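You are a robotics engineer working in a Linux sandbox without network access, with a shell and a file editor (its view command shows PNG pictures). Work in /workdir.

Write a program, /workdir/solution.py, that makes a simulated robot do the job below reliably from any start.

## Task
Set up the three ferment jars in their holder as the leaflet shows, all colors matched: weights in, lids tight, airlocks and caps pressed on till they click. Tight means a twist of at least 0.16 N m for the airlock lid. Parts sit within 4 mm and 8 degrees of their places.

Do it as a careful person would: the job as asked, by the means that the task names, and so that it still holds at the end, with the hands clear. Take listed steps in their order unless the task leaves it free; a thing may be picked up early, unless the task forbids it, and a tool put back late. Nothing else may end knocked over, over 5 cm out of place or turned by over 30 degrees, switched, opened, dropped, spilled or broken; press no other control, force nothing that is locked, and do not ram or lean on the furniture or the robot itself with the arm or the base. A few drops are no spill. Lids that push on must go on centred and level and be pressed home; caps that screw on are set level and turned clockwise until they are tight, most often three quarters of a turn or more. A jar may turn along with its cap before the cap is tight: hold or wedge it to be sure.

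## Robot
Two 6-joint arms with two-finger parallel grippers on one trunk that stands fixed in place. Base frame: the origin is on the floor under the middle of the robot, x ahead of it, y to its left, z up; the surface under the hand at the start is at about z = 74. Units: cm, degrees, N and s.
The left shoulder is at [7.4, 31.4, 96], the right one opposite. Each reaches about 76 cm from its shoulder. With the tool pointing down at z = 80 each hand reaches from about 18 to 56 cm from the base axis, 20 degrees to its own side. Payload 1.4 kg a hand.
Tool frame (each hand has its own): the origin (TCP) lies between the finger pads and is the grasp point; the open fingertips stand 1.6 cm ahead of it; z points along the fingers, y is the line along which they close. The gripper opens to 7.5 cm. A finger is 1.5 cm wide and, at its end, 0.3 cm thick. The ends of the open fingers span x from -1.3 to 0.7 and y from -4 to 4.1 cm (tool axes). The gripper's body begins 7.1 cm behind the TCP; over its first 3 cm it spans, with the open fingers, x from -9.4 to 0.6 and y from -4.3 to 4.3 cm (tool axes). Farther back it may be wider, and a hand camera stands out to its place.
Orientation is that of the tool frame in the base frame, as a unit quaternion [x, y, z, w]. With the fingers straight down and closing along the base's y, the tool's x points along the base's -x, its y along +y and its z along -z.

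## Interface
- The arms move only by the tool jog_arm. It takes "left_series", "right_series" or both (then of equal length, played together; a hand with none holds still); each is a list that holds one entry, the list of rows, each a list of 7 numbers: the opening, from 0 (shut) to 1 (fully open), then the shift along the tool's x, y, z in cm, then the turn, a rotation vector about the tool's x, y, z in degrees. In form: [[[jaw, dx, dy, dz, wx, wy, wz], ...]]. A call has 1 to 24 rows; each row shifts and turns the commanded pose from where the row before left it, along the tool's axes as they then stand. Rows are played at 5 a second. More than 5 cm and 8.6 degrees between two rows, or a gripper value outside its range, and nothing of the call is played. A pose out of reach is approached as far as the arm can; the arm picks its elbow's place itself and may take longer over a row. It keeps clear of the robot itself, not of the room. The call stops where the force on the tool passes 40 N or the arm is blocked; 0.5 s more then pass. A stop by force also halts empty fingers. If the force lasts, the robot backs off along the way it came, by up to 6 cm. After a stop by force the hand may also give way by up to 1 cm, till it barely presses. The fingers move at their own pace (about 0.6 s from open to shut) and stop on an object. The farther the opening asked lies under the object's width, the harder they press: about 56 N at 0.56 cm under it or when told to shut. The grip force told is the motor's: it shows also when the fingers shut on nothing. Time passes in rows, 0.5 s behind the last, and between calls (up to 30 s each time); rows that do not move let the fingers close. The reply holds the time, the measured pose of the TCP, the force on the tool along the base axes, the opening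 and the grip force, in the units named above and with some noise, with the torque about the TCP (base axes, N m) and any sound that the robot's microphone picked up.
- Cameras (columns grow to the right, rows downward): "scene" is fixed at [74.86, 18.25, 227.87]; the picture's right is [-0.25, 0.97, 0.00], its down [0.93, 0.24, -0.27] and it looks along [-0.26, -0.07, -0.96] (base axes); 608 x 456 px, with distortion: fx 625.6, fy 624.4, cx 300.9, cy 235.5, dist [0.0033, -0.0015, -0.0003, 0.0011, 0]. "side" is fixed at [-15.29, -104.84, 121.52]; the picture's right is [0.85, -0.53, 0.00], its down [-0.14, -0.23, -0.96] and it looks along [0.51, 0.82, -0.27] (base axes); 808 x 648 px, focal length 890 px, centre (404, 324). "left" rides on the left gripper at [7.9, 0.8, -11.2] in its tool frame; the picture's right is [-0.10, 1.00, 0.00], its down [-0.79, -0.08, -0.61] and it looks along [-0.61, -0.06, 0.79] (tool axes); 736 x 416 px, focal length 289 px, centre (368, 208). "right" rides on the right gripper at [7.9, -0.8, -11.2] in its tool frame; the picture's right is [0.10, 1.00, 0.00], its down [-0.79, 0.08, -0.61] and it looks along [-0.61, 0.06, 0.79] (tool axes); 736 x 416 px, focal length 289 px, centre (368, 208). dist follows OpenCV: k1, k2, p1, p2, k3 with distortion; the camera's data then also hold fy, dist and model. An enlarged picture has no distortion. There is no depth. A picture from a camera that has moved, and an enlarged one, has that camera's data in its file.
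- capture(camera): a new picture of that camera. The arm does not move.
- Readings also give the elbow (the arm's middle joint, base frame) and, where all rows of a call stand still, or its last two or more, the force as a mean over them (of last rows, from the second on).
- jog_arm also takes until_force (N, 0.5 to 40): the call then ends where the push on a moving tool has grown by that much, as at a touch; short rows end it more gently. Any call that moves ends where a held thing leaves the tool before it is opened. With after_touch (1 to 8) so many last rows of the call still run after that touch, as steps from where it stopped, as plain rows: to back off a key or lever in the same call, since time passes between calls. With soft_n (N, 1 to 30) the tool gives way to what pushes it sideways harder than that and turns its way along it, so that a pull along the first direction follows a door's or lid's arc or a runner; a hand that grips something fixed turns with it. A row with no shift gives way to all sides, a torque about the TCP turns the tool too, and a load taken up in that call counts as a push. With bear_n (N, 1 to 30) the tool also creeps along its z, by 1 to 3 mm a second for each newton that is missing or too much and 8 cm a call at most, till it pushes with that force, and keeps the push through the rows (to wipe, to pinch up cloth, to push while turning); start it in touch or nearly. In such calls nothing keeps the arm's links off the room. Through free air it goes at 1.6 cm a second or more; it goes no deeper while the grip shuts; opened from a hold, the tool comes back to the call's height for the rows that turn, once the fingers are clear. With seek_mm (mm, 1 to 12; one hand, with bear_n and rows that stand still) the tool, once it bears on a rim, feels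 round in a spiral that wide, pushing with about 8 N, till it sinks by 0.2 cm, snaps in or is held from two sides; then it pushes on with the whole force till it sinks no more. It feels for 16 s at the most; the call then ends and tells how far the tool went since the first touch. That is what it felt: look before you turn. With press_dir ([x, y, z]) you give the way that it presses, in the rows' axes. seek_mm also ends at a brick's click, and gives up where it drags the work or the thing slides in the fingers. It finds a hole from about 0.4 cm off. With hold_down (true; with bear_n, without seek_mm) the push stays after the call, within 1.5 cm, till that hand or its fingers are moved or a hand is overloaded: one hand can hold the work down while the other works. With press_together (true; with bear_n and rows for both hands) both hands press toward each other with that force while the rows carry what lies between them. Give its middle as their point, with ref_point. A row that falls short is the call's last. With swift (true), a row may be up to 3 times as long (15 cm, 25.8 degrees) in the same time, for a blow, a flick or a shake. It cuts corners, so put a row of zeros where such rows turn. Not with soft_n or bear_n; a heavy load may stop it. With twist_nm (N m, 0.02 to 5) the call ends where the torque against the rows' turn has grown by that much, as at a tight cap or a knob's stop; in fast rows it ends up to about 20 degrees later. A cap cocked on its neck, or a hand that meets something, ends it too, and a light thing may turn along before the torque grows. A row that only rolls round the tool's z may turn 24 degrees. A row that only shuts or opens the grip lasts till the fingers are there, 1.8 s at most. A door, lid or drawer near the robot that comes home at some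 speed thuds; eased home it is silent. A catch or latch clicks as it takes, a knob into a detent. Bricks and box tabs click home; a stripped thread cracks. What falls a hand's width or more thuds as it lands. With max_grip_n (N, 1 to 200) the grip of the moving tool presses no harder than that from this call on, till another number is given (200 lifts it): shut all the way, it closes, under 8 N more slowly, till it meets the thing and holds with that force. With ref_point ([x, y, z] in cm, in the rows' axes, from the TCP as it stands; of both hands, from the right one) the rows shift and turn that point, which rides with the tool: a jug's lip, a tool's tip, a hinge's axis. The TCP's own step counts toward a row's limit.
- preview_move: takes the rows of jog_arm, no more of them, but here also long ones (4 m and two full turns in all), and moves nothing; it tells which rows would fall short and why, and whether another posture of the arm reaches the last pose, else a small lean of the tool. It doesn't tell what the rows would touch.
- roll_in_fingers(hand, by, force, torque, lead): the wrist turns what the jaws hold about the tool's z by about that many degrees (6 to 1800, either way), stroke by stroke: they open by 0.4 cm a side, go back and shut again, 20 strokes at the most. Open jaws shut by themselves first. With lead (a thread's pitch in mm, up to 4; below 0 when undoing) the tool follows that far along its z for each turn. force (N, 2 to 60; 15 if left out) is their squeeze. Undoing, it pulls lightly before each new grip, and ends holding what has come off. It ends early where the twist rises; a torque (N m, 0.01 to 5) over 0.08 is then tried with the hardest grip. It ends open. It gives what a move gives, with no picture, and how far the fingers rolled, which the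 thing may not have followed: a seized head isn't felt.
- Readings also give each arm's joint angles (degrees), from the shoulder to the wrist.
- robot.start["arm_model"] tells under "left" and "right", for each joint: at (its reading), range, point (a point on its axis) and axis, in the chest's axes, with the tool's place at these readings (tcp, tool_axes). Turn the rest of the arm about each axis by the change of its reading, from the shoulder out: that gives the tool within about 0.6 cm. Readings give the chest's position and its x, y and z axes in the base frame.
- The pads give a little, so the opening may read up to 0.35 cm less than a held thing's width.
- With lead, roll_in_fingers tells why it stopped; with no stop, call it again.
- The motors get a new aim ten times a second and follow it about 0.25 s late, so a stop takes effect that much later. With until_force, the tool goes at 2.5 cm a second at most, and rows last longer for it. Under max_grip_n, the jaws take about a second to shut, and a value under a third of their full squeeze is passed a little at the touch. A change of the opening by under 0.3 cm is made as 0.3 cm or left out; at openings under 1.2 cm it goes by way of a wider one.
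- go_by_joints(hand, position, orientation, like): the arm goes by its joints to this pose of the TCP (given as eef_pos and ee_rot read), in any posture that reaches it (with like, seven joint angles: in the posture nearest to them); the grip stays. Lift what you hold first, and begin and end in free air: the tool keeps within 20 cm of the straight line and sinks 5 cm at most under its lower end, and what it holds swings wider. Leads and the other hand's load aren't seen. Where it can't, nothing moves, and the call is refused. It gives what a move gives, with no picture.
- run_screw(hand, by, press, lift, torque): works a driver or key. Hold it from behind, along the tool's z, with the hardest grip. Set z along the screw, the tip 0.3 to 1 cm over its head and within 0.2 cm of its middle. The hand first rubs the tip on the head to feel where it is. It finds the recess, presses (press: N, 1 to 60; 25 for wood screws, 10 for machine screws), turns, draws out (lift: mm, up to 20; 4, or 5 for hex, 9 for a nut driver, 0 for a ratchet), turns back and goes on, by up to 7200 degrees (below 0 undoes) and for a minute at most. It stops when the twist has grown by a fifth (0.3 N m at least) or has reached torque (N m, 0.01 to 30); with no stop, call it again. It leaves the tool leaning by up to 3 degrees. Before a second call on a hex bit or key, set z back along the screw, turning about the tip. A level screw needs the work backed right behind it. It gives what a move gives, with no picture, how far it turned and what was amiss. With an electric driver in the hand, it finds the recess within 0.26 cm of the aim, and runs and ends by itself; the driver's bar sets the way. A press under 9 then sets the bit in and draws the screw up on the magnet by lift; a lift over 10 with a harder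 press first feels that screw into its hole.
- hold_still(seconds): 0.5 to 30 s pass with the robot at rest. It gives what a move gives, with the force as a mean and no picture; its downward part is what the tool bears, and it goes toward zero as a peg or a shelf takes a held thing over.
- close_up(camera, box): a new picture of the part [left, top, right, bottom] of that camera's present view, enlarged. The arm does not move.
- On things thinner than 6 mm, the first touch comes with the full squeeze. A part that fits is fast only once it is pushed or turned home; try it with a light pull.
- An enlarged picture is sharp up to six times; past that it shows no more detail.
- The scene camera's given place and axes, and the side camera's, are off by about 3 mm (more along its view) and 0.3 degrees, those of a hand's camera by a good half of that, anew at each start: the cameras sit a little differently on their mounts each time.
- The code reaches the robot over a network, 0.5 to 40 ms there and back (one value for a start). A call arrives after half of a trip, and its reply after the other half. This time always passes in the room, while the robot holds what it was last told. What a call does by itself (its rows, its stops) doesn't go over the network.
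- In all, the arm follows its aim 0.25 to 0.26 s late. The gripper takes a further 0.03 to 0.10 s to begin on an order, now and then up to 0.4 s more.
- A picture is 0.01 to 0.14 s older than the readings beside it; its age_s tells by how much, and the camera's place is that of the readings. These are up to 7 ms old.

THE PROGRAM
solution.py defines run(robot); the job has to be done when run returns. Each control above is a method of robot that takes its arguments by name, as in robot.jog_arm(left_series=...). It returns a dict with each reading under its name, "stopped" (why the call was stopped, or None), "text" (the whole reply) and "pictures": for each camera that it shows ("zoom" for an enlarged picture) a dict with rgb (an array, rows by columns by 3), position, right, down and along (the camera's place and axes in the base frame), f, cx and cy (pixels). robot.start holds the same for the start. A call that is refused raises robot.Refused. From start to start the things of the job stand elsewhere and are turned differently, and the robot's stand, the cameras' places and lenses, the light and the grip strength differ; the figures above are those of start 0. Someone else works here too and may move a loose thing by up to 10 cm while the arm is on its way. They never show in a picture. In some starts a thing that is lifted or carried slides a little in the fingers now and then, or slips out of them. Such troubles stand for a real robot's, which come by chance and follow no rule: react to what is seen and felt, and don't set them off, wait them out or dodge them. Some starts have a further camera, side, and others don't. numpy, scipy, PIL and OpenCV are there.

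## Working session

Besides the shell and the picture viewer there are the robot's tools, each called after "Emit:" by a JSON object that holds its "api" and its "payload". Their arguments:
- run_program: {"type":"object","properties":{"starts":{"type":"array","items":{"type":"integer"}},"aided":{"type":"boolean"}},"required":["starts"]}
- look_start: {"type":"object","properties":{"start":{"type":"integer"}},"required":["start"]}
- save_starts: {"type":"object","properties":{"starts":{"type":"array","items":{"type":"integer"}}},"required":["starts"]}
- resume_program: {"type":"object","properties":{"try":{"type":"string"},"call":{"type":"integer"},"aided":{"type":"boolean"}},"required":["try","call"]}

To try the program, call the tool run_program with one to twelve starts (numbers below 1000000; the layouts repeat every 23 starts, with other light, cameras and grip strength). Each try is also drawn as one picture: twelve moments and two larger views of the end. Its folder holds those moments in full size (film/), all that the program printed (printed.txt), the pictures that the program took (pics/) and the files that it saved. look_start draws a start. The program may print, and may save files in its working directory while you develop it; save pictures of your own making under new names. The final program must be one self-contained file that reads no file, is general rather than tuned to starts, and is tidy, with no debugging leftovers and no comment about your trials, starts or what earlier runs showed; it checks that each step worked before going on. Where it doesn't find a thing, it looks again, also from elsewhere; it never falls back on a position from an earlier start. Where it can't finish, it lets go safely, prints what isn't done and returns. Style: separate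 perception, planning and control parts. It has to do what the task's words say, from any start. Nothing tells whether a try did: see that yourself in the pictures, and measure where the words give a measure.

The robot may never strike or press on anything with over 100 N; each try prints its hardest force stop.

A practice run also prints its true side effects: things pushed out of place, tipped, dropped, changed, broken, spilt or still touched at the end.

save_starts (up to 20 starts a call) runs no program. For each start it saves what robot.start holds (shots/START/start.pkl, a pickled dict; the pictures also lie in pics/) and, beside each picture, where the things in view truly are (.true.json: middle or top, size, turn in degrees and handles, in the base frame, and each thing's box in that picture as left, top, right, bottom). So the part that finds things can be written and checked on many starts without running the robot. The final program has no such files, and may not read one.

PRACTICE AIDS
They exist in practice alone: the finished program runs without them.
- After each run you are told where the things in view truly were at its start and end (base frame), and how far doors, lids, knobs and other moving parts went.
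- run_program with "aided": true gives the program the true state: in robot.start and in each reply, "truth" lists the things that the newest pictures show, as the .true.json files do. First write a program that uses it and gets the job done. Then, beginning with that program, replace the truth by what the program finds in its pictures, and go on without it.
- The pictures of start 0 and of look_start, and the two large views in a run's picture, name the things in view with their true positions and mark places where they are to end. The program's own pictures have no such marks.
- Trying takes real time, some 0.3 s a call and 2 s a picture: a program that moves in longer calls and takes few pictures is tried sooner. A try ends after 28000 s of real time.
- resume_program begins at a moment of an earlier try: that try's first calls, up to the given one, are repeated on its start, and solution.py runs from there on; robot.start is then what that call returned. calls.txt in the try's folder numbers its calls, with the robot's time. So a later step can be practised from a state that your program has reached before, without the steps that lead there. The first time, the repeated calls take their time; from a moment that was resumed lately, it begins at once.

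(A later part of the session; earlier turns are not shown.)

```bash
cd /workdir && cat src/c_vision.py src/e_model.py
```

```text
# ======================================================================================
# Perception: pictures and the fit of a shape to their edges
# ======================================================================================

class View:
    """A picture with its camera. blockers lists (shape, pose) of what may hide things in it."""

    def __init__(self, picture, camera=None, blockers=()):
        self.rgb = picture['rgb']
        self.size = self.rgb.shape[1::-1]
        self.focal = np.array([picture['f'], picture.get('fy', picture['f'])], float)
        self.centre = np.array([picture['cx'], picture['cy']], float) - 0.5
        if camera is None:
            u, _, vt = np.linalg.svd(np.column_stack([picture[k] for k in ('right', 'down', 'along')]))
            camera = pose(picture['position'], u @ vt)
        self.camera = camera
        self.blockers = list(blockers)
        self._features = {}

    @property
    def eye(self):
        return self.camera[:3, 3]

    def depth(self, points):
        return (points - self.eye) @ self.camera[:3, 2]

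    def project(self, points):
        R = self.camera[:3, :3]
        x, y, z = R.T @ np.reshape(points, (-1, 3)).T - (self.eye @ R)[:, None]
        z = np.maximum(z, 0.1)
        pixels = np.stack([x / z * self.focal[0] + self.centre[0], y / z * self.focal[1] + self.centre[1]], -1)
        return pixels.reshape(np.shape(points)[:-1] + (2,))

    def rays(self, pixels):
        flat = (np.asarray(pixels, float) - self.centre) / self.focal
        return unit(np.concatenate([flat, np.ones_like(flat[..., :1])], -1) @ self.camera[:3, :3].T)

    def on_plane(self, pixels, z):
        rays = self.rays(pixels)
        return self.eye + rays * (z - self.eye[2]) / np.minimum(rays[..., 2:], -1e-3)

    def scale(self, point):
        """Pixels per cm at that point."""
        return self.focal[0] / max(self.depth(point), 1.0)

    def shows(self, points, border=2, margin=0.15):
        pixels = self.project(points)
        seen = ((pixels > border) & (pixels < np.array(self.size) - 1 - border)).all(-1) & (self.depth(points) > 2)
        rays = unit(points - self.eye)
        for shape, T in self.blockers:
            towards = T[:3, 3] - self.eye
            if ((rays @ towards) ** 2 > towards @ towards - (shape.reach + 0.5) ** 2).any():
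                seen &= ~shape.hides(-towards @ T[:3, :3], (points - T[:3, 3]) @ T[:3, :3], margin)
        return seen

    def features(self, blur):
        """Brightness and two colour ratios, all logarithmic, so that shade changes only the first."""
        blur = round(blur, 1)
        if blur not in self._features:
            r, g, b = np.log(cv2.GaussianBlur(self.rgb.astype(np.float32), (0, 0), blur) + 18).transpose(2, 0, 1)
            self._features[blur] = np.dstack([(r + g + b) / 3 * 0.6, (r - g) * 1.6, (g - b) * 1.2])
        return self._features[blur]


def sample(image, pixels):
    pixels = pixels.astype(np.float32)
    return cv2.remap(image, pixels[..., 0], pixels[..., 1], cv2.INTER_LINEAR, borderMode=cv2.BORDER_REPLICATE)


def seen_edges(view, shape, T, spacing):
    """The visible edge points of a shape, with their pixels, normals in the picture and weights."""
    points, tangents, weights = shape.edges(apply(inv(T), view.eye), spacing)
    points, tangents = apply(T, points), tangents @ T[:3, :3].T
    seen = view.shows(points)
    points, tangents, weights = points[seen], tangents[seen], weights[seen]
    pixels = view.project(points)
    run = view.project(points + 0.01 * tangents) - pixels
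    length = np.linalg.norm(run, axis=1) * 100 * view.depth(points) / view.focal[0]
    return points, pixels, unit(run) @ [[0, 1], [-1, 0]], weights * np.minimum(length, 1)


def edge_profiles(view, pixels, normals, reach, step):
    """How much of an edge there is along each normal, within reach steps of the pixel."""
    offsets = np.arange(-reach - 1, reach + 2) * step
    image = view.features(max(0.7, 0.7 * step))
    line = pixels[:, None] + offsets[None, :, None] * normals[:, None]
    aside = (normals @ [[0, 1], [-1, 0]])[:, None] * 1.5 * step
    values = sum(sample(image, line + k * aside) for k in (-1, 0, 1)) / 3
    return offsets[1:-1], np.linalg.norm(values[:, 2:] - values[:, :-2], axis=-1)


def edge_peaks(offsets, strength):
    """The local maxima of the profiles: their exact offsets and a saturating measure of their height."""
    before, here, after = strength[:, :-2], strength[:, 1:-1], strength[:, 2:]
    peak = (here >= before) & (here > after)
    shift = 0.5 * (before - after) / np.minimum(before - 2 * here + after, -1e-6)
    at = offsets[1:-1] + np.where(peak, shift, 0) * (offsets[1] - offsets[0])
    return at, peak * here ** 2 / (here ** 2 + 0.08 ** 2)


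def pixel_jacobian(view, points, normals, centre):
    """How far each point moves along its normal for a small shift and turn about centre."""
    R = view.camera[:3, :3]
    local = (points - view.eye) @ R
    n = normals * view.focal / local[:, 2:]
    direction = np.c_[n, -(n * local[:, :2]).sum(1) / local[:, 2]] @ R.T
    return np.c_[direction, np.cross(points - centre, direction)]


def spread(shift, turn, axes=None):
    """The information matrix of a pose known to these standard deviations (cm, degrees) along axes."""
    axes = np.eye(3) if axes is None else axes
    frame = np.kron(np.eye(2), axes)
    deviation = np.r_[np.broadcast_to(shift, 3), np.broadcast_to(turn, 3) * DEG]
    return frame @ np.diag(deviation ** -2.0) @ frame.T


class Fit:
    """A fitted pose, what the picture alone tells of it, and how much of the outline was found."""

    def __init__(self, T, information=np.zeros((6, 6)), score=0.0, length=0.0, surprise=0.0):
        self.T, self.information, self.score, self.length, self.surprise = T, information, score, length, surprise
        self.merit = score - 0.004 * surprise


class EdgeMatch:
    """The edges that one picture has near those of a shape, looked for at a sharpness of width cm."""

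    def __init__(self, view, shape, T, width, spacing):
        self.view, self.spacing = view, spacing
        points, self.pixels, self.normals, self.weights = seen_edges(view, shape, T, spacing)
        self.local = apply(inv(T), points)
        scale = view.scale(T[:3, 3])
        self.width = max(width * scale, 0.8)
        self.noise = max(self.width, 0.03 * scale) ** 2 * max(1.0, 1.0 / spacing)
        if len(points):
            step = max(0.64, 0.012 * scale, self.width / 3)
            reach = int(3 * self.width / step) + 2
            self.at, self.height = edge_peaks(*edge_profiles(view, self.pixels, self.normals, reach, step))

    def pull(self, T):
        """The information that these edges give on the pose, their pull on it, and the length of them found."""
        points = apply(T, self.local)
        gaps = self.at - ((self.view.project(points) - self.pixels) * self.normals).sum(1)[:, None]
        match = self.height * np.exp(-0.5 * (gaps / self.width) ** 2)
        total = match.sum(1)
        J = pixel_jacobian(self.view, points, self.normals, T[:3, 3])
        weighted = J.T * self.weights * total / (total + 0.15) / self.noise
        return weighted @ J, weighted @ ((match * gaps).sum(1) / (total + 1e-9)), self.weights @ match.max(1) * self.spacing


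def fit_pose(views, shape, start, information, mean=None, slack=0.3, spacing=0.2):
    """Moves the shape from start, by about slack cm at the most, till its edges lie on the pictures'."""
    T, mean = start, start if mean is None else mean
    finest = max(0.8 / max(view.scale(T[:3, 3]) for view in views), 0.015)
    count = int(np.clip(np.log(slack / finest) / np.log(1.6), 1, 8)) + 1
    for width in np.geomspace(max(slack, finest), finest, count):
        matches = [match for match in (EdgeMatch(view, shape, T, width, spacing) for view in views) if len(match.local) >= 8]
        if not matches:
            return Fit(T)
        for _ in range(4):
            measured, pull, found = (sum(terms) for terms in zip(*(match.pull(T) for match in matches)))
            T = stepped(T, np.linalg.solve(measured + information, pull + information @ difference(mean, T)))
    length = sum(match.weights.sum() for match in matches) * spacing
    off = difference(T, mean)
    return Fit(T, measured, found / length, length, off @ information @ off)


def transport(offset):
    """Takes a small shift and turn about one point to the same motion about a point offset from it."""
    A = np.eye(6)
    A[:3, 3:] = np.cross(np.eye(3), offset).T
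    return A


def search_pose(views, shape, mean, information, spacing=0.2, tries=3, count=1500):
    """Fits the shape from the most promising of many poses drawn from what is known of it."""
    draws = np.random.default_rng(0).normal(size=(count, 6)) @ np.linalg.cholesky(np.linalg.inv(information)).T
    draws = np.vstack([np.zeros(6), 1.3 * draws])
    turns = Rotation.from_rotvec(draws[:, 3:]).as_matrix().transpose(0, 2, 1)
    promise, shifts, slack = 0, [], 0
    for view in views:
        points, pixels, normals, weights = seen_edges(view, shape, mean, 2 * spacing)
        if len(points) < 8:
            continue
        pick = np.linspace(0, len(points) - 1, min(len(points), 60 + 100 // len(views))).astype(int)
        at = view.project((points[pick] - mean[:3, 3]) @ turns + (mean[:3, 3] + draws[:, :3])[:, None])
        scale = view.scale(mean[:3, 3])
        shifts.append(((at - pixels[pick]) * normals[pick]).sum(-1) / scale)
        step = float(np.clip(shifts[-1].std() / 7, max(1 / scale, 0.05), max(1.5 / scale, 0.3)))
        image, across = view.features(0.8 * step * scale), normals[pick] * step * scale
        change = ((sample(image, at + across) - sample(image, at - across)) ** 2).sum(-1)
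        promise = promise + change / (change + 0.15 ** 2) @ weights[pick] * len(points) / len(pick)
        slack = max(slack, 1.5 * step)
    if not shifts:
        return Fit(mean)
    shifts, starts = np.hstack(shifts), []
    for i in np.argsort(-promise)[:60]:
        if len(starts) < tries and all(np.abs(shifts[i] - shifts[j]).mean() > slack for j in starts):
            starts.append(i)
    fits = [fit_pose(views, shape, stepped(mean, draws[i]), information, mean, slack, spacing) for i in starts]
    return max(fits, key=lambda fit: fit.merit)


# ======================================================================================
# Perception: what is known of the table and of where the hands and cameras truly are
# ======================================================================================

COLOURS = ('green', 'purple', 'orange')
SHAPES = {
    'holder': holder_shape(), 'jar tray': tray_shape(10, 13),
    'parts tray': tray_shape(11, 13, STANDS), 'leaflet': leaflet_shape(),
    'jar': jar_shape(), 'weight': weight_shape(), 'lid': lid_shape(), 'airlock': airlock_shape(), 'cap': cap_shape(),
}


class Spec(NamedTuple):
    """How a kind of part goes onto the thing below it. Heights are of its foot above that thing's foot."""
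    below: str
    seat: float
    entry: float
    squeeze: float
    weight: float

    @property
    def travel(self):
        return self.entry - self.seat


SPECS = {
    'jar': Spec('holder', POCKET_FLOOR, HOLDER_SIZE[2], 40, 3.0),
    'weight': Spec('jar', 7.5, 10.8, 25, 0.4),
    'lid': Spec('jar', 9.5, 10.8, 25, 0.15),
    'airlock': Spec('lid', 1.2, 2.6, 35, 0.1),
    'cap': Spec('airlock', 5.9, 7.0, 25, 0.05),
}


class Thing:
    """A thing on the table. Its pose is kept relative to its base: a hand, another thing or nothing."""

    def __init__(self, kind, colour=None, T=None):
        self.kind, self.colour = kind, colour
        self.base, self.local, self.fitted = None, T, False

    @property
    def shape(self):
        return SHAPES[self.kind]

    def __str__(self):
        return f'{self.colour} {self.kind}' if self.colour else self.kind

    @property
    def T(self):
        return self.local if self.base is None or self.local is None else self.base.T @ self.local

    @T.setter
    def T(self, T):
        self.local = T if self.base is None else inv(self.base.T) @ T

    def attach(self, base):
        T, self.base = self.T, base
        self.T = T


class Calibration:
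    """A Kalman filter over the errors of the cameras' poses and the places of the large flat things.

    An arm's errors are offsets of its six joints, of its base and of its tool.
    """

    ARM = np.r_[[1.3 * DEG] * 6, [0.8] * 3, [0.4 * DEG] * 3, [0.2] * 3, [0.4 * DEG] * 3]
    SCENE = np.r_[0.4, 0.4, 0.8, [0.35 * DEG] * 3]
    PLANAR = [0, 1, 5]

    def __init__(self, landmarks):
        deviations = {'left': self.ARM, 'right': self.ARM, 'scene': self.SCENE}
        deviations.update({thing: np.array([1.0, 1.0, 3 * DEG]) for thing in landmarks})
        ends = np.cumsum([len(d) for d in deviations.values()])
        self.index = {key: np.arange(end - len(d), end) for (key, d), end in zip(deviations.items(), ends)}
        self.covariance = np.diag(np.concatenate(list(deviations.values())) ** 2)
        self.errors = {key: np.zeros(len(deviations[key])) for key in ('left', 'right', 'scene')}

    def loosen(self, thing, shift, turn):
        """Allows for the thing having moved by about that much (cm, degrees)."""
        i = self.index[thing]
        self.covariance[i, i] += np.array([shift, shift, turn * DEG]) ** 2

    def _model(self, shot, thing):
        lever = transport(thing.T[:3, 3] - shot.T[:3, 3])
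        H = np.zeros((6, len(self.covariance)))
        H[:, self.index[shot.camera.name]] = -lever @ shot.sensitivity()
        if thing in self.index:
            H[self.PLANAR, self.index[thing]] = 1
        play = spread(0.08, 0.2) if shot.hand else spread(0.03, 0.02)
        return H, lever @ np.linalg.inv(play) @ lever.T

    def expectation(self, shot, thing):
        """The covariance of the pose at which this shot will show the thing."""
        H, noise = self._model(shot, thing)
        return H @ self.covariance @ H.T + noise

    def update(self, shot, thing, fit):
        H, noise = self._model(shot, thing)
        prior = H @ self.covariance @ H.T + noise
        gain = self.covariance @ H.T @ np.linalg.inv(prior)
        step = gain @ difference(fit.T, thing.T)
        self.covariance -= gain @ (prior - np.linalg.inv(np.linalg.inv(prior) + fit.information)) @ gain.T
        for key, i in self.index.items():
            if key in self.errors:
                self.errors[key] += step[i]
            else:
                key.T = stepped(key.T, np.eye(6)[:, self.PLANAR] @ step[i])


class SceneCamera:
    """The fixed camera, described like an arm that never moves."""

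    name, q, width, mount = 'scene', None, None, np.eye(4)

    def __init__(self, picture, calibration):
        self.given, self.errors = View(picture).camera, calibration.errors['scene']

    def pose_at(self, _):
        return stepped(self.given, self.errors)

    def sensitivity(self, _):
        return np.eye(6)
< truncated lines 331-349 >
...a = self.T @ self.camera.mount
        self._view.blockers = [(thing.shape, thing.T) for thing in things] + [(self.hand, self.T)] * bool(self.hand)
        return self._view


def ground_height(points, boards):
    """The height of the table, or of the tray or holder, under each point."""
    height = np.full(points.shape[:-1], TABLE)
    for board in boards:
        x, y, top = BOARD_SIZES[board.kind]
        inside = (np.abs(apply(inv(board.T), points)[..., :2]) < (x / 2, y / 2)).all(-1)
        height = np.where(inside, TABLE + top, height)
    return height


def resting_pose(shape, T, boards):
    """The pose near T in which the thing's middle lies lowest: level, or tipped over the edge of a board."""
    middle = apply(T, shape.middle)
    points = apply(T, shape.skin) - middle
    points = points[points[:, 2] < points[:, 2].min() + 1.3]
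    ground = ground_height(points + middle, boards)
    if np.ptp(ground) == 0:
        return shifted(T, UP * (ground[0] - points[:, 2].min() - middle[2]))
    points = points[::len(points) // 250 + 1]
    tips = np.array([np.zeros(3)] + [level(a * DEG) * tip * DEG for tip in range(3, 25, 3) for a in range(0, 360, 30)])
    moved = points @ Rotation.from_rotvec(tips).as_matrix().transpose(0, 2, 1)
    heights = (ground_height(moved + middle, boards) - moved[..., 2]).max(1)
    best = (heights + 0.1 * np.linalg.norm(tips, axis=1)).argmin()
    return shifted(turned(T, tips[best], middle), UP * (heights[best] - middle[2]))


def candidate_poses(thing, spot, floor):
    """The ways in which a thing may lie with its coloured part at that spot."""
    if thing.kind == 'airlock':
        turns = [rot(UP * yaw * DEG) @ rot((0, 90 * DEG, 0)) for yaw in range(0, 360, 15)]
        return [pose(np.r_[spot[:2], floor + thing.shape.radius] - 2.5 * R[:, 2], R) for R in turns]
    yaws = range(0, 90, 15) if thing.kind == 'jar' else [0]
    return [pose((*spot[:2], floor), rot(UP * yaw * DEG)) for yaw in yaws]


def pose_doubt(thing, T, shift, height, tilt, spin):
    """The information matrix for a thing at about T. A round thing's turn about its axis is left alone."""
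    if thing.kind != 'airlock' or T[2, 2] > 0.7:
        turn = spread(1, (tilt, tilt, spin if thing.kind == 'jar' else 0.5), T[:3, :3])[3:, 3:]
    else:
        aside = unit(np.cross(UP, T[:3, 2]))
        turn = spread(1, (tilt, spin, 0.5), np.column_stack([aside, np.cross(T[:3, 2], aside), T[:3, 2]]))[3:, 3:]
    information = spread((shift, shift, height), 1)
    information[3:, 3:] = turn
    lever = transport(T[:3, :3] @ thing.shape.middle)
    return lever.T @ information @ lever


def find_part(sights, thing, world):
    """Looks for a thing among what the known things leave unexplained. Gives its pose and a score up to 1."""
    known = world.known([thing])
    boards = [other for other in known if other.kind in BOARD_SIZES]
    for sight in sights:
        sight.account_for(known)
    z = TABLE + {'jar': 5.0, 'airlock': 2.4}.get(thing.kind, 1.6)
    matches = []
    for spot in colour_spots(sights, own_paint(thing), z, 5, world.holder):
        matches += match_paints(sights, thing, candidate_poses(thing, spot, ground_height(spot, boards)), spot, 2.0)
    solid = [other for other in known if other not in boards]
    points = np.vstack([thing.shape.extent[::4], thing.shape.middle])
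    room = clearance(np.array([T for _, T in matches] + [np.eye(4)]), points, solid, False)
    matches = [(score + 0.3 * min(0, spare + 0.6), T, False) for (score, T), spare in zip(matches, room)]
    for tray in boards if thing.kind == 'airlock' else ():
        for x, y in STANDS if tray.kind == 'parts tray' else ():
            T = tray.T @ pose((x, y, STAND_SEAT))
            matches += [(*match, True) for match in match_paints(sights, thing, [T], T[:3, 3] + 3 * UP, 0.3)]
    matches.sort(key=lambda match: -match[0])
    guesses = []
    for score, T, in_stand in matches[:10]:
        if score < max(-0.2, matches[0][0] - 0.12):
            break
        nudges = [] if in_stand else [np.zeros(3)] + [0.6 * level(a * DEG) for a in range(0, 360, 90)]
        for rest in [shifted(resting_pose(thing.shape, shifted(T, nudge), boards), -nudge) for nudge in nudges] or [T]:
            gaps = [np.abs(difference(rest, other)) / np.r_[1.5, 1.5, 0.5, [8 * DEG] * 2, 20 * DEG] for _, other in guesses]
            if all(gap.max() > 1 for gap in gaps) and sum(gap[:2].max() < 3 for gap in gaps) < 4:
                guesses.append((score, rest))
    best = (0.0, None)
    for score, T in guesses:
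        views = clearest_views([sight.shot.view(known) for sight in sights], thing.shape, T)
        fit = search_pose(views, thing.shape, T, pose_doubt(thing, T, 0.35, 0.15, 3, 7), 0.3, 1, 400)
        best = max(best, ((score + fit.merit) / 2, fit.T), key=lambda pair: pair[0])
    return best[::-1]


def clearest_views(views, shape, T, count=4):
    """The views that show the most of a shape, in the most detail."""
    points = apply(T, shape.extent[::3])
    worth = [view.shows(points).mean() ** 2 * view.scale(T[:3, 3]) for view in views]
    return [views[i] for i in np.argsort(worth)[::-1][:count] if worth[i] >= 0.3 * max(worth)]


class World:
    """The things of the job, each with its pose once it has been found."""

    KINDS = ('jar', 'weight', 'lid', 'airlock', 'cap')

    def __init__(self):
        self.holder, self.leaflet = Thing('holder'), Thing('leaflet')
        self.trays = [Thing('parts tray'), Thing('jar tray')]
        self.boards = [self.holder, *self.trays]
        self.parts = {kind: [Thing(kind, None if kind == 'weight' else colour) for colour in COLOURS]
                      for kind in self.KINDS}
        self.things = [*self.boards, self.leaflet, *itertools.chain(*self.parts.values())]

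    def known(self, but=()):
        return [thing for thing in self.things if thing.local is not None and thing not in but]

    def place_of(self, part):
        """The part's place in the row of three."""
        return self.parts[part.kind].index(part)

    def below(self, part):
        kind = SPECS[part.kind].below
        return self.holder if kind == 'holder' else self.parts[kind][self.place_of(part)]

    def seat(self, part, below=None):
        """The pose in which a part is to end, given that of the thing below it."""
        x, y = ((self.place_of(part) - 1) * POCKET_PITCH, POCKET_OFFSET) if part.kind == 'jar' else (0, 0)
        return (self.below(part).T if below is None else below) @ pose((x, y, SPECS[part.kind].seat))

    def fixed_to(self, thing):
        return [thing] + [other for other in self.known() if other.base is thing]

    def missing(self):
        return [thing for thing in self.things if thing.local is None]


class Eyes:
    """Takes pictures and keeps the world and the calibration up to date with them."""

    def __init__(self, robot, world, calibration):
        self.robot, self.world, self.calibration = robot, world, calibration
        self.scene = SceneCamera(robot.start['pictures']['scene'], calibration)
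        self.lenses, self.gains = robot.start['pictures'], {}

    def shoot(self, camera, points=None, most=3.0):
        """A picture; enlarged, by most at the most, to what it takes to show these points."""
        if points is None:
            picture = self.robot.capture(camera=camera.name)['pictures'][camera.name]
        else:
            view = View(self.lenses[camera.name], camera.pose_at(camera.q) @ camera.mount)
            size = np.array(view.size, float)
            pixels = np.clip(view.project(points), 0, size)
            span = size * np.clip((np.ptp(pixels, axis=0) / size).max(), 1 / most, 1)
            low = np.clip((pixels.min(0) + pixels.max(0) - span) / 2, 0, size - span)
            corners = [int(value) for value in np.r_[low, low + span]]
            picture = self.robot.close_up(camera=camera.name, box=corners)['pictures']['zoom']
        if camera is not self.scene:
            camera.locate(View(picture).camera @ inv(camera.mount))
        return Shot(camera, picture)

    def overview(self):
        """Enlarged pictures of the whole table from the fixed camera."""
        return [self.shoot(self.scene, box((22, y, TABLE), (76, y + 44, TABLE + 2)), 4) for y in (-52, -14, 24)]

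    def sights(self, shots):
        for name in {shot.camera.name for shot in shots} - set(self.gains):
            self.gains[name] = colour_balance([shot.view() for shot in shots if shot.camera.name == name])
        return [Sight(shot, self.gains[shot.camera.name]) for shot in shots]

    def calibrate(self, shots):
        """Refines the cameras' poses and the boards' places, beginning with the most telling pictures."""
        world, pairs, merits = self.world, [], {}
        for shot, board in itertools.product(shots, (board for board in world.boards if board.local is not None)):
            shape, others = Group(world.fixed_to(board)), world.known(world.fixed_to(board))
            length = seen_edges(shot.view(others), shape, board.T, 1.0)[3].sum()
            pairs += [(length + 1000 * (shot.hand is None), shot, board, shape, others)] * int(length > 35)
        for _, shot, board, shape, others in sorted(pairs, key=lambda pair: -pair[0]):
            doubt = self.calibration.expectation(shot, board)
            wide = np.sqrt(np.diag(doubt)[:2].max()) > 0.5
            fit = search_pose([shot.view(others)], shape, board.T, np.linalg.inv(doubt), 0.5, *((3, 2000) if wide else (1, 300)))
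            merits[board] = max(merits.get(board, 0), fit.merit)
            if fit.merit > 0.35 and fit.surprise < 30:
                self.calibration.update(shot, board, fit)
        return merits

    def find_boards(self, sights):
        """Finds those of the holder and the trays that are missing, with the camera that shows them best."""
        world = self.world
        trays_lost = any(tray.local is None for tray in world.trays)
        cameras = [[s for s in sights if s.shot.camera.name == name] for name in ('scene', 'left', 'right')]
        for board in (board for board in world.boards if board.local is None):
            x, y, top = BOARD_SIZES[board.kind]
            pattern, yaws = (HOLDER_PATTERN, 360) if board is world.holder else (board_pattern(x / 2, y / 2), 180)
            taken = [other.T for other in world.boards if other.local is not None]
            best = (None, 0.25)
            for own in filter(None, cameras):
                found = find_flat(own, pattern, TABLE + top, np.arange(0, yaws, 6) * DEG, taken)
                best = max(best, found, key=lambda pair: pair[1])
                if best[1] > 0.4:
                    break
            board.T = best[0]
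            self.calibration.loosen(board, 1.0, 2.0)
        if trays_lost and all(tray.local is not None for tray in world.trays):
            self.tell_trays_apart(sights)

    def tell_trays_apart(self, sights):
        """The trays differ in their width and in the stands that one of them has."""
        places, merits, poses = [tray.T for tray in self.world.trays], {}, {}
        for (i, tray), (j, place) in itertools.product(enumerate(self.world.trays), enumerate(places)):
            views = clearest_views([sight.shot.view() for sight in sights], tray.shape, place, 3)
            merits[i, j] = -1
            for T in (place @ pose(rotation=rot(UP * k * np.pi / 2)) for k in range(4)):
                merit = sum(search_pose([view], tray.shape, T, spread((1, 1, 0.4), (1, 1, 2)), 0.6, 1, 500).score for view in views)
                if merit > merits[i, j]:
                    merits[i, j], poses[i, j] = merit, T
        swap = int(merits[0, 1] + merits[1, 0] > merits[0, 0] + merits[1, 1])
        for i, tray in enumerate(self.world.trays):
            tray.T = poses[i, i ^ swap]

    def find_leaflet(self, sights):
        leaflet = self.world.leaflet
        near = [sight for sight in sights if sight.shot.hand]
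        T, score = find_flat(near, LEAFLET_PATTERN, TABLE + 0.3, np.arange(-45, 46, 3) * DEG)
        if score > 0.3:
            views = clearest_views([sight.shot.view() for sight in near], leaflet.shape, T)
            leaflet.T = search_pose(views, leaflet.shape, T, spread((0.5, 1.5, 0.05), (0.1, 0.1, 1.5)), 1.0, 2, 600).T

    def find_parts(self, sights, parts):
        for part in sorted(parts, key=lambda part: -part.shape.radius):
            T, score = find_part(sights, part, self.world)
            if score > 0.2:
                part.base, part.T = None, T

    def make_out(self, shots):
        """Finds whatever is still missing in these pictures."""
        world, sights = self.world, self.sights(shots)
        self.find_boards(sights)
        self.calibrate(shots)
        for sight in sights:
            sight.account_for(())
        if world.leaflet.local is None:
            self.find_leaflet(sights)
        self.find_parts(sights, [thing for thing in world.missing() if thing.kind in world.KINDS])

    def watch(self, arm):
        """Looks round with a hand: refines the calibration, and looks anew for what has left its place."""
        world, shot = self.world, self.shoot(arm)
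        for board in world.boards:
            self.calibration.loosen(board, 0.08, 0.3)
        self.calibrate([shot])
        sight, = self.sights([shot])
        loose = [thing for thing in world.known() if thing.kind in SPECS and thing.base is None]
        shares = {part: colour_share(sight, part, world.known([part])) for part in loose}
        for part, share in shares.items():
            if share is not None and share < 0.2:
                part.T = None
        self.find_parts([sight], [part for part in loose if part.local is None])
        return shot

    def measure(self, shots, thing, information):
        """Fits a thing, with whatever is fixed to it, near where it is thought to be."""
        group = self.world.fixed_to(thing)
        views = [shot.view(self.world.known(group)) for shot in shots]
        shape, spacing = (Group(group), 0.3) if thing.kind in BOARD_SIZES else (thing.shape, 0.15)
        return search_pose(views, shape, thing.T, information, spacing, 2, 800)

    def inspect(self, arm, part, shift=0.4, tilt=4):
        """Measures a part that the hand is about to take or has just let go."""
        shot = self.shoot(arm, apply(part.T, 1.15 * part.shape.corners - (0, 0, 0.3)), 3)
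        return self.measure([shot], part, pose_doubt(part, part.T, shift, 0.25, tilt, 8))

    def measure_held(self, shot, arm, part, slide):
        """Measures how a part sits between the fingers, where it may have slid by about that much."""
        T = arm.T
        information = spread((slide, 0.15, slide), (1.5, 15 * slide, 2.0), T[:3, :3])
        if part.kind != 'jar':
            information[3:, 3:] += np.outer(part.T[:3, 2], part.T[:3, 2]) / (0.5 * DEG) ** 2
        lever = transport(apply(T, PINCH) - part.T[:3, 3])
        return self.measure([shot], part, lever.T @ information @ lever)
```

```bash
cd /workdir && sed -n 120,152p src/e_model.py; cat src/f_plan.py src/f_tasks.py
```

```text
        self.given, self.errors = View(picture).camera, calibration.errors['scene']

    def pose_at(self, _):
        return stepped(self.given, self.errors)

    def sensitivity(self, _):
        return np.eye(6)


class Shot:
    """A picture and the posture it was taken in, so that its camera's pose follows the calibration."""

    def __init__(self, camera, picture):
        self.camera, self.q, self._view = camera, camera.q, View(picture)
        self.hand = None if camera.width is None else gripper_shape(camera.width)

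    @property
    def T(self):
        return self.camera.pose_at(self.q)

    def sensitivity(self):
        return self.camera.sensitivity(self.q)

    def view(self, things=()):
        """The picture, with the hand and these things as what may hide others."""
        self._view.camera = self.T @ self.camera.mount
        self._view.blockers = [(thing.shape, thing.T) for thing in things] + [(self.hand, self.T)] * bool(self.hand)
        return self._view


def ground_height(points, boards):
    """The height of the table, or of the tray or holder, under each point."""
    height = np.full(points.shape[:-1], TABLE)


# ======================================================================================
# Planning: kinematics, clearance and routes
# ======================================================================================

class Chain:
    """The kinematics of one arm as its readings have it. Joint angles may come in batches."""

    def __init__(self, model, chest):
        real = [i for i, (low, high) in enumerate(model['range']) if high > low]
        self.real = real
        self.limits = np.radians(model['range'])[real]
        self.points = np.array(model['point'])[real] + chest
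        self.axes = unit(np.array(model['axis'])[real])
        u, _, vt = np.linalg.svd(np.array(model['tool_axes']).T)
        self.tool = pose(np.array(model['tcp']) + chest, u @ vt)
        self.tool, self.points, axes = self.frames(-np.radians(model['at'])[real])
        self.axes, self.tool[:3, :3] = np.round(axes), np.round(self.tool[:3, :3])
        self.wrist = np.array([self.points[5, 0], self.points[0, 1], self.points[5, 2]])
        self.points[4:] = self.wrist

    def frames(self, q):
        """The tool's pose, and a point and the axis of each joint."""
        q = np.asarray(q, float)
        T = np.broadcast_to(np.eye(4), q.shape[:-1] + (4, 4))
        points, axes = [], []
        for i, (point, axis) in enumerate(zip(self.points, self.axes)):
            points.append(T[..., :3, :3] @ point + T[..., :3, 3])
            axes.append(T[..., :3, :3] @ axis)
            K, angle = np.cross(np.eye(3), axis), q[..., i, None, None]
            turn = np.zeros_like(T) + np.eye(4)
            turn[..., :3, :3] += np.sin(angle) * K + (1 - np.cos(angle)) * K @ K
            turn[..., :3, 3] = point - turn[..., :3, :3] @ point
            T = T @ turn
        return T @ self.tool, np.stack(points, -2), np.stack(axes, -2)

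    def forward(self, q):
        return self.frames(q)[0]

    def jacobian(self, q, point=None):
        T, points, axes = self.frames(q)
        return np.c_[np.cross(axes, (T[:3, 3] if point is None else point) - points), axes].T

    def inverse(self, T):
        """The joint angles with the elbow up; not-a-number where the arm is too short."""
        base, shoulder, elbow, forearm = self.points[:4]
        wrist = T[..., :3, :3] @ apply(inv(self.tool), self.wrist) + T[..., :3, 3] - base
        bearing = np.arctan2(wrist[..., 1], wrist[..., 0])
        z = T[..., :3, 2]
        ahead = z[..., 0] * np.cos(bearing) + z[..., 1] * np.sin(bearing)
        aside = z[..., 1] * np.cos(bearing) - z[..., 0] * np.sin(bearing)
        pitch = np.arctan2(ahead, z[..., 2]) % (2 * np.pi)

        def flat(v):
            return v[2] + 1j * v[0]

        goal = (wrist[..., 2] + 1j * np.hypot(wrist[..., 0], wrist[..., 1]) - flat(shoulder - base)
                - flat(self.wrist - forearm) * np.exp(1j * pitch))
        upper, lower = flat(elbow - shoulder), flat(forearm - elbow)
        cosine = (np.abs(goal) ** 2 - abs(upper) ** 2 - abs(lower) ** 2) / (2 * abs(upper * lower))
        with np.errstate(invalid='ignore'):
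            bend = np.arccos(cosine) - np.angle(lower / upper)
            lean = np.angle(goal / (upper + lower * np.exp(1j * bend)))
        q = np.stack([bearing * self.axes[0, 2], lean, bend, pitch - lean - bend,
                      np.arccos(np.clip(aside * self.tool[1, 2], -1, 1)), 0 * bearing], -1)
        rest = np.swapaxes(self.forward(q)[..., :3, :3], -1, -2) @ T[..., :3, :3]
        q[..., 5] = np.arctan2(rest[..., 1, 0], rest[..., 0, 0]) * (self.axes[5] @ self.tool[:3, 2])
        return q

    def strain(self, q):
        """How awkward a posture is: 0 at ease, growing near the joints' ends and the arm's full stretch."""
        low = np.maximum(self.limits[:, 0], np.radians([-180, -180, 22, -180, 25, -180]))
        high = np.minimum(self.limits[:, 1], np.radians([180, 180, 165, 180, 155, 180]))
        room = np.minimum(q - low, high - q) / DEG
        comfort = np.array([20, 20, 45, 12, 35, 25])
        with np.errstate(invalid='ignore'):
            cost = (np.maximum(0, 1 - room / comfort) ** 2 * [1, 1, 3, 1, 1, 1]).sum(-1)
            return np.where((room > 1.5).all(-1), cost, np.inf)


def hand_rotation(yaw, tilt, lean=0.0):
    """Fingers down with the camera behind them; tilt swings them ahead, lean to their left (radians)."""
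    return rot(UP * yaw) @ rot((lean, 0, 0)) @ rot((0, -tilt, 0)) @ np.diag([-1.0, 1, -1])


class HandPoints:
    """Points all over the hand in its tool frame, to measure its clearance."""

    def __init__(self):
        hulls = gripper_shape(0).hulls
        finger = np.vstack([surface_points(hulls[2], 0.7), hulls[2].points, surface_points(hulls[3], 1.5)])
        self.fingers = np.vstack([finger, finger * (1, -1, 1)])
        self.sides = np.repeat([[0, 0.5, 0], [0, -0.5, 0]], len(finger), axis=0)
        camera = Convex(box((6.7, -2.1, -13.2), (9.7, 2.1, -10.2)))
        stick = Convex(box((-1.5, -1.2, -12.2), (6.7, 1.2, -11.2)))
        self.body = np.vstack([surface_points(hulls[4], 2.0), surface_points(hulls[5], 3.0),
                               surface_points(camera, 1.3), surface_points(stick, 2.0)])

    def at(self, width):
        return np.vstack([self.fingers + self.sides * width, self.body])


HAND_POINTS = HandPoints()
PLATFORM = Shape()
PLATFORM.solid(box((-15, -45, 60), (15.5, 45, 89)))


def clearance(poses, points, things, table=True):
    """For each pose, the least distance (up to 2) from the points, carried at that pose, to the things."""
    world = poses[:, :3, :3] @ points.T + poses[:, :3, 3:]
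    low, high = world.min(2), world.max(2)
    least = np.minimum(2.0, low[:, 2] - TABLE if table else np.full(len(poses), 2.0))
    for shape, T in [(PLATFORM, np.eye(4))] + [(thing.shape, thing.T) for thing in things]:
        corners = apply(T, shape.corners)
        first, last = corners.min(0) - 2, corners.max(0) + 2
        near = np.flatnonzero(((low < last) & (high > first)).all(1))
        if len(near):
            rows, columns = np.nonzero(((world[near] > first[:, None]) & (world[near] < last[:, None])).all(1))
            local = apply(inv(T), world[near[rows], :, columns])
            np.minimum.at(least, near[rows], np.min([hull.distance(local) for hull in shape.hulls], axis=0))
    return least


def straight(A, B, step=1.0, turn=5 * DEG):
    """Poses from A (left out) to B along a straight line."""
    d = difference(B, A)
    count = int(max(np.linalg.norm(d[:3]) / step, np.linalg.norm(d[3:]) / turn) - 1e-6) + 1
    return np.array([stepped(A, d * k / count) for k in range(1, count + 1)])


def plan_route(arm, goal, points, things):
    """Joint angles that lead up, across and down to the goal, as low as is clear of the things."""
    start, end = arm.T, arm.joints_for(goal)
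    if not np.isfinite(arm.chain.strain(end)):
        return None
    count = int(max(np.abs(end - arm.q).max() / (5 * DEG), np.linalg.norm(goal[:3, 3] - start[:3, 3]) / 1.5)) + 2
    across = arm.pose_at(np.linspace(arm.q, end, count))
    allowed = clearance(np.array([start, goal]), points, things)
    best = (-np.inf, None)
    for height in np.r_[0, np.arange(min(start[2, 3], goal[2, 3]) + 1.5, 108, 1.5)]:
        raised = across.copy()
        raised[:, 2, 3] = np.maximum(raised[:, 2, 3], height)
        path = np.concatenate([straight(start, raised[0], 1.5), raised[1:], straight(raised[-1], goal, 1.5)])
        for _ in range(16):
            short = ~np.isfinite(arm.chain.strain(arm.joints_for(path)))
            path[short, :3, 3] -= 0.7 * unit((path[short, :3, 3] - arm.chain.points[0]) * (1, 1, 0))
        if short[1:].any():
            continue
        away = np.linalg.norm(path[:, None, :3, 3] - [start[:3, 3], goal[:3, 3]], axis=2)
        needed = np.minimum(1.6, (allowed - 0.25 + 0.15 * np.maximum(away - 4, 0)).min(1))
        spare = (clearance(path, points, things) - needed).min()
        best = max(best, (spare, arm.joints_for(path[int(short[0]):])), key=lambda pair: pair[0])
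        if spare >= 0:
            break
    return best[1] if best[0] > -0.8 else None


def polar_pose(arm, outward, reach, height, tilt):
    """A hand pose by its bearing from the shoulder (degrees towards the arm's own side), reach, height and tilt."""
    shoulder = arm.chain.points[0] * (1, 1, 0)
    bearing = np.sign(shoulder[1]) * outward * DEG
    return pose(shoulder + reach * level(bearing) + height * UP, hand_rotation(bearing, tilt * DEG))


# ======================================================================================
# Planning: which hand takes a part, how, and whether it sets it down on the way
# ======================================================================================

PINCH = np.array([0.1, 0.0, 1.0])       # the point between the pads that comes onto a part's axis
LOOK_BACK = 4.5                         # how far from a part the hand stops to look
REGRASP_COST = 1.5


def first(option):
    return option[0]


def moved(poses, shift):
    poses = poses.copy()
    poses[..., :3, 3] += shift
    return poses


def way_out(poses):
    """The direction in which the hand leaves a grasp: up, and back along its fingers."""
    y, z = poses[..., :3, 1], poses[..., :3, 2]
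    return unit(UP - y * y[..., 2:] - z)


def spins(kind):
    """The turns about its axis that leave a part as it was."""
    return np.array([pose(rotation=rot(UP * a * DEG)) for a in range(0, 360, 90 if kind == 'jar' else 10)])


class Grip:
    """One way to hold a part: offsets are the hand's poses in the part's frame, all round its axis."""

    def __init__(self, kind, height, width, tilt, turn=0, cost=0.0, final=True):
        R = hand_rotation(turn * DEG, tilt * DEG)
        self.offsets = spins(kind) @ pose(height * UP - R @ PINCH, R)
        self.height, self.width, self.tilt, self.final = height, width, tilt, final
        self.cost = cost + 0.4 * (min(abs(tilt - 10), 70) / 45) ** 2


GRIPS = {
    'jar': [Grip('jar', 9.8, 5.15, tilt, turn) for tilt in range(0, 50, 7) for turn in range(0, 90, 15)],
    'weight': [Grip('weight', 2.45, 1.3, tilt) for tilt in range(0, 56, 5)],
    'lid': [Grip('lid', 1.05, 5.76, tilt) for tilt in range(0, 56, 5)],
    'cap': [Grip('cap', 1.0, 3.9, tilt) for tilt in range(0, 61, 5)],
    'airlock': [Grip('airlock', height, width, tilt, 0, cost, height > 2)
                for height, width, cost in ((5.6, 3.2, 0), (4.4, 3.2, 0.1), (3.1, 3.2, 0.3), (0.6, 1.0, 0.8))
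                for tilt in np.r_[0:82:7.5, 90:150:15, -135:-44:15]],
}


def reach_cost(arm, poses, rise):
    """How awkward it is for the arm to be at each pose and to rise from there."""
    cost = np.full(len(poses), np.inf)
    hanging = poses[:, 2, 2] < -0.1
    cost[hanging] = np.maximum(arm.strain(poses[hanging]), arm.strain(moved(poses[hanging], rise * UP)))
    return cost


def room_at(poses, opening, things):
    """The hand's clearance on its way into each pose. It may come nearer to what bears the part."""
    way = np.concatenate([moved(poses, back * way_out(poses)) for back in (0, 1.5, 4)])
    points = HAND_POINTS.at(opening)
    bearing = [thing for thing in things if thing.kind in BOARD_SIZES
               or np.linalg.norm(thing.T[:2, 3] - apply(poses[0], PINCH)[:2]) < 1]
    room = np.minimum(clearance(way, points, bearing) + 0.5,
                      clearance(way, points, [thing for thing in things if thing not in bearing], False))
    return room.reshape(3, -1).min(0)


def best_pose(arm, poses, opening, things, rise):
    """The cost of the easiest of these hand poses, and that pose."""
    cost = reach_cost(arm, poses, rise)
    order = np.argsort(cost)[:(cost < 5).sum()]
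    best = (np.inf, None)
    for some in np.split(order, [3, 9]):
        if len(some) and cost[some[0]] < best[0] - 0.05:
            room = room_at(poses[some], opening, things)
            total = cost[some] + np.where(room > -0.4, 3 * np.maximum(0, 0.8 - room) ** 2, np.inf)
            best = min(best, (total.min(), poses[some[total.argmin()]]), key=first)
    return best


def best_grasp(arm, grip, T, things):
    return best_pose(arm, T @ grip.offsets, grip.width + 1.2, things, 2.5)


def best_release(arm, kind, offsets, width, seat, things):
    """The same for letting go at a seat, with the height from which a weight drops the last bit."""
    best = (np.inf, None, 0)
    for drop in (0.1, 0.45, 0.8, 1.2) if kind == 'weight' else (0,):
        if drop < best[0]:
            cost, T = best_pose(arm, shifted(seat, drop * UP) @ offsets, width + 0.8, things, SPECS[kind].travel + 1.5 - drop)
            best = min(best, (cost + drop, T, drop), key=first)
    return best


def widest_opening(T, width, things):
    openings = np.minimum(width + np.array([2.4, 2.0, 1.6, 1.2, 0.9]), 7.45)
    return max(openings, key=lambda opening: min(room_at(T[None], opening, things)[0], (opening - width) / 2))


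class Costs:
    """What each arm and grip costs with a part at T: bounds from reach alone, the rest only when asked for."""

    def __init__(self, arms, grips, T, exact):
        poses = T @ np.concatenate([grip.offsets for grip in grips])
        self.bounds = {(arm, grip): grip.cost / 2 + cost.min() for arm in arms
                       for grip, cost in zip(grips, np.split(reach_cost(arm, poses, 2.5), len(grips)))}
        self.of = functools.cache(lambda key: key[1].cost / 2 + exact(*key))


def cheapest(keys, count, *costs):
    """The keys with the lowest sum of these costs, each with that sum."""
    found = []
    for bound, key in sorted(((sum(c.bounds.get(key, np.inf) for c in costs), key) for key in keys), key=first):
        if bound >= (found[-1][0] - 0.05 if len(found) == count else np.inf):
            break
        found = sorted(found + [(sum(c.of(key) for c in costs), key)], key=first)[:count]
    return [(cost, key) for cost, key in found if np.isfinite(cost)]


def free_spots(part, things):
    """Poses in which a part may rest on the bare table between two grasps, each with its cost."""
    grid = table_grid((24, -35), (49, 50), TABLE, 5.0).reshape(-1, 3)
    ring = np.vstack([outline(0.3, radius, count=16) for radius in (1, 3.2, 5.5)])
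    room = clearance(np.array([pose(spot) for spot in grid]), ring, things, False)
    if part.kind == 'airlock':
        turns = [rot(UP * yaw * DEG) @ rot((0, 90 * DEG, 0)) for yaw in range(0, 360, 30)]
        rests = [pose(part.shape.radius * UP - R @ part.shape.middle, R) for R in turns]
    else:
        rests = [pose(rotation=rot(UP * yaw * DEG)) for yaw in range(0, 90, 30 if part.kind == 'jar' else 90)]
    poses = np.array([shifted(T, spot) for spot in grid[room > 0.5] for T in rests])
    return poses, np.repeat(0.2 * (2 - room[room > 0.5]), len(rests))


class Move(NamedTuple):
    """An arm takes a part with a grip, to its seat or else to a spot on the table."""
    cost: float
    arm: object = None
    grip: Grip = None
    spot: np.ndarray = None


def leg_costs(arms, costs, spots):
    """The likeliest arms and grips for one leg, and what each costs when that leg ends at each spot."""
    keys, totals = [], [np.full(len(spots), np.inf)]
    for arm, steep in itertools.product(arms, range(-1, 2)):
        own = [key for key in costs.bounds if key[0] is arm and np.clip(key[1].tilt // 60, -1, 1) == steep]
        for cost, (arm, grip) in cheapest(own, 3, costs):
            poses = spots[:, None] @ grip.offsets
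            room = (poses[:12, :, 2, :3] @ HAND_POINTS.at(grip.width + 1.2).T).min(-1) + poses[:12, :, 2, 3] - TABLE
            room = np.resize(room, poses.shape[:2])
            there = np.where(room > 0.1, 3 * np.maximum(0, 0.3 - room) ** 2, np.inf)
            there[room > 0.1] += reach_cost(arm, poses[room > 0.1], 0)
            keys.append((arm, grip))
            totals.insert(-1, cost + grip.cost / 2 + there.min(1))
    return keys, np.array(totals)


def plan_move(arms, part, seat, things, rough=False):
    """The next move for a part: straight to its seat, or by way of the table for a better grasp."""
    grips = GRIPS[part.kind]
    picks = Costs(arms, grips, part.T, lambda arm, grip: best_grasp(arm, grip, part.T, things)[0])
    places = Costs(arms, [grip for grip in grips if grip.final], seat,
                   lambda arm, grip: best_release(arm, part.kind, grip.offsets, grip.width, seat, things)[0])
    best = min([Move(cost, *key) for cost, key in cheapest(picks.bounds, 1, picks, places)], default=Move(np.inf))
    if best.cost < REGRASP_COST:
        return best
    detour = REGRASP_COST + sum(min(cheapest(c.bounds, 1, c), default=[np.inf])[0] for c in (picks, places))
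    if rough or best.cost <= detour:
        return best._replace(cost=min(best.cost, detour))
    spots, crowding = free_spots(part, things)
    extra = REGRASP_COST + crowding + 0.01 * np.linalg.norm(spots[:, :2, 3] - (part.T[:2, 3] + seat[:2, 3]) / 2, axis=1)
    (takers, there), (bringers, onward) = leg_costs(arms, picks, spots), leg_costs(arms, places, spots)
    totals = there.min(0) + onward.min(0) + extra
    for i in np.argsort(totals)[:60]:
        if totals[i] >= best.cost - 0.05:
            break
        legs = (takers[there[:, i].argmin()], bringers[onward[:, i].argmin()])
        cost = picks.of(legs[0]) + places.of(legs[1]) + extra[i]
        cost += sum(grip.cost / 2 + best_grasp(arm, grip, spots[i], things)[0] for arm, grip in legs)
        best = min(best, Move(cost, *legs[0], spots[i]), key=first)
    return best


def plan_next(arms, world, parts):
    """Of these parts, the one to fit next: that which the others would hinder the most if they went first."""
    def urgency(part):
        now = plan_move(arms, part, world.seat(part), world.known([part]), True).cost
        others = [Thing(other.kind, T=world.seat(other)) for other in parts if other is not part]
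        later = plan_move(arms, part, world.seat(part), world.known(parts) + others, True).cost
        distance = min(np.linalg.norm((world.seat(part)[:3, 3] - arm.chain.points[0])[:2]) for arm in arms)
        return min(later, 20) - min(now, 25) + 0.02 * distance

    return parts[0] if len(parts) == 1 else max(parts, key=urgency)


def plan_stroke(arm, T, centre, opening, things):
    """How far (radians) the hand at T can turn about a lid's axis: back against the clock, and on with it."""
    limits = []
    for sense in (1, -1):
        poses = np.array([turned(T, sense * angle * DEG * UP, centre) for angle in range(0, 200, 5)])
        q = arm.joints_for(poses)
        free = (arm.chain.strain(q) < max(2.2, arm.chain.strain(q[0]) + 0.3)) & (np.abs(np.diff(q, axis=0, prepend=q[:1])).max(1) < 0.5)
        free &= clearance(poses, HAND_POINTS.at(opening), things) > 0.15
        limits.append(max(0, np.argmin(np.r_[free, False]) - 1) * 5 * DEG)
    return limits
```

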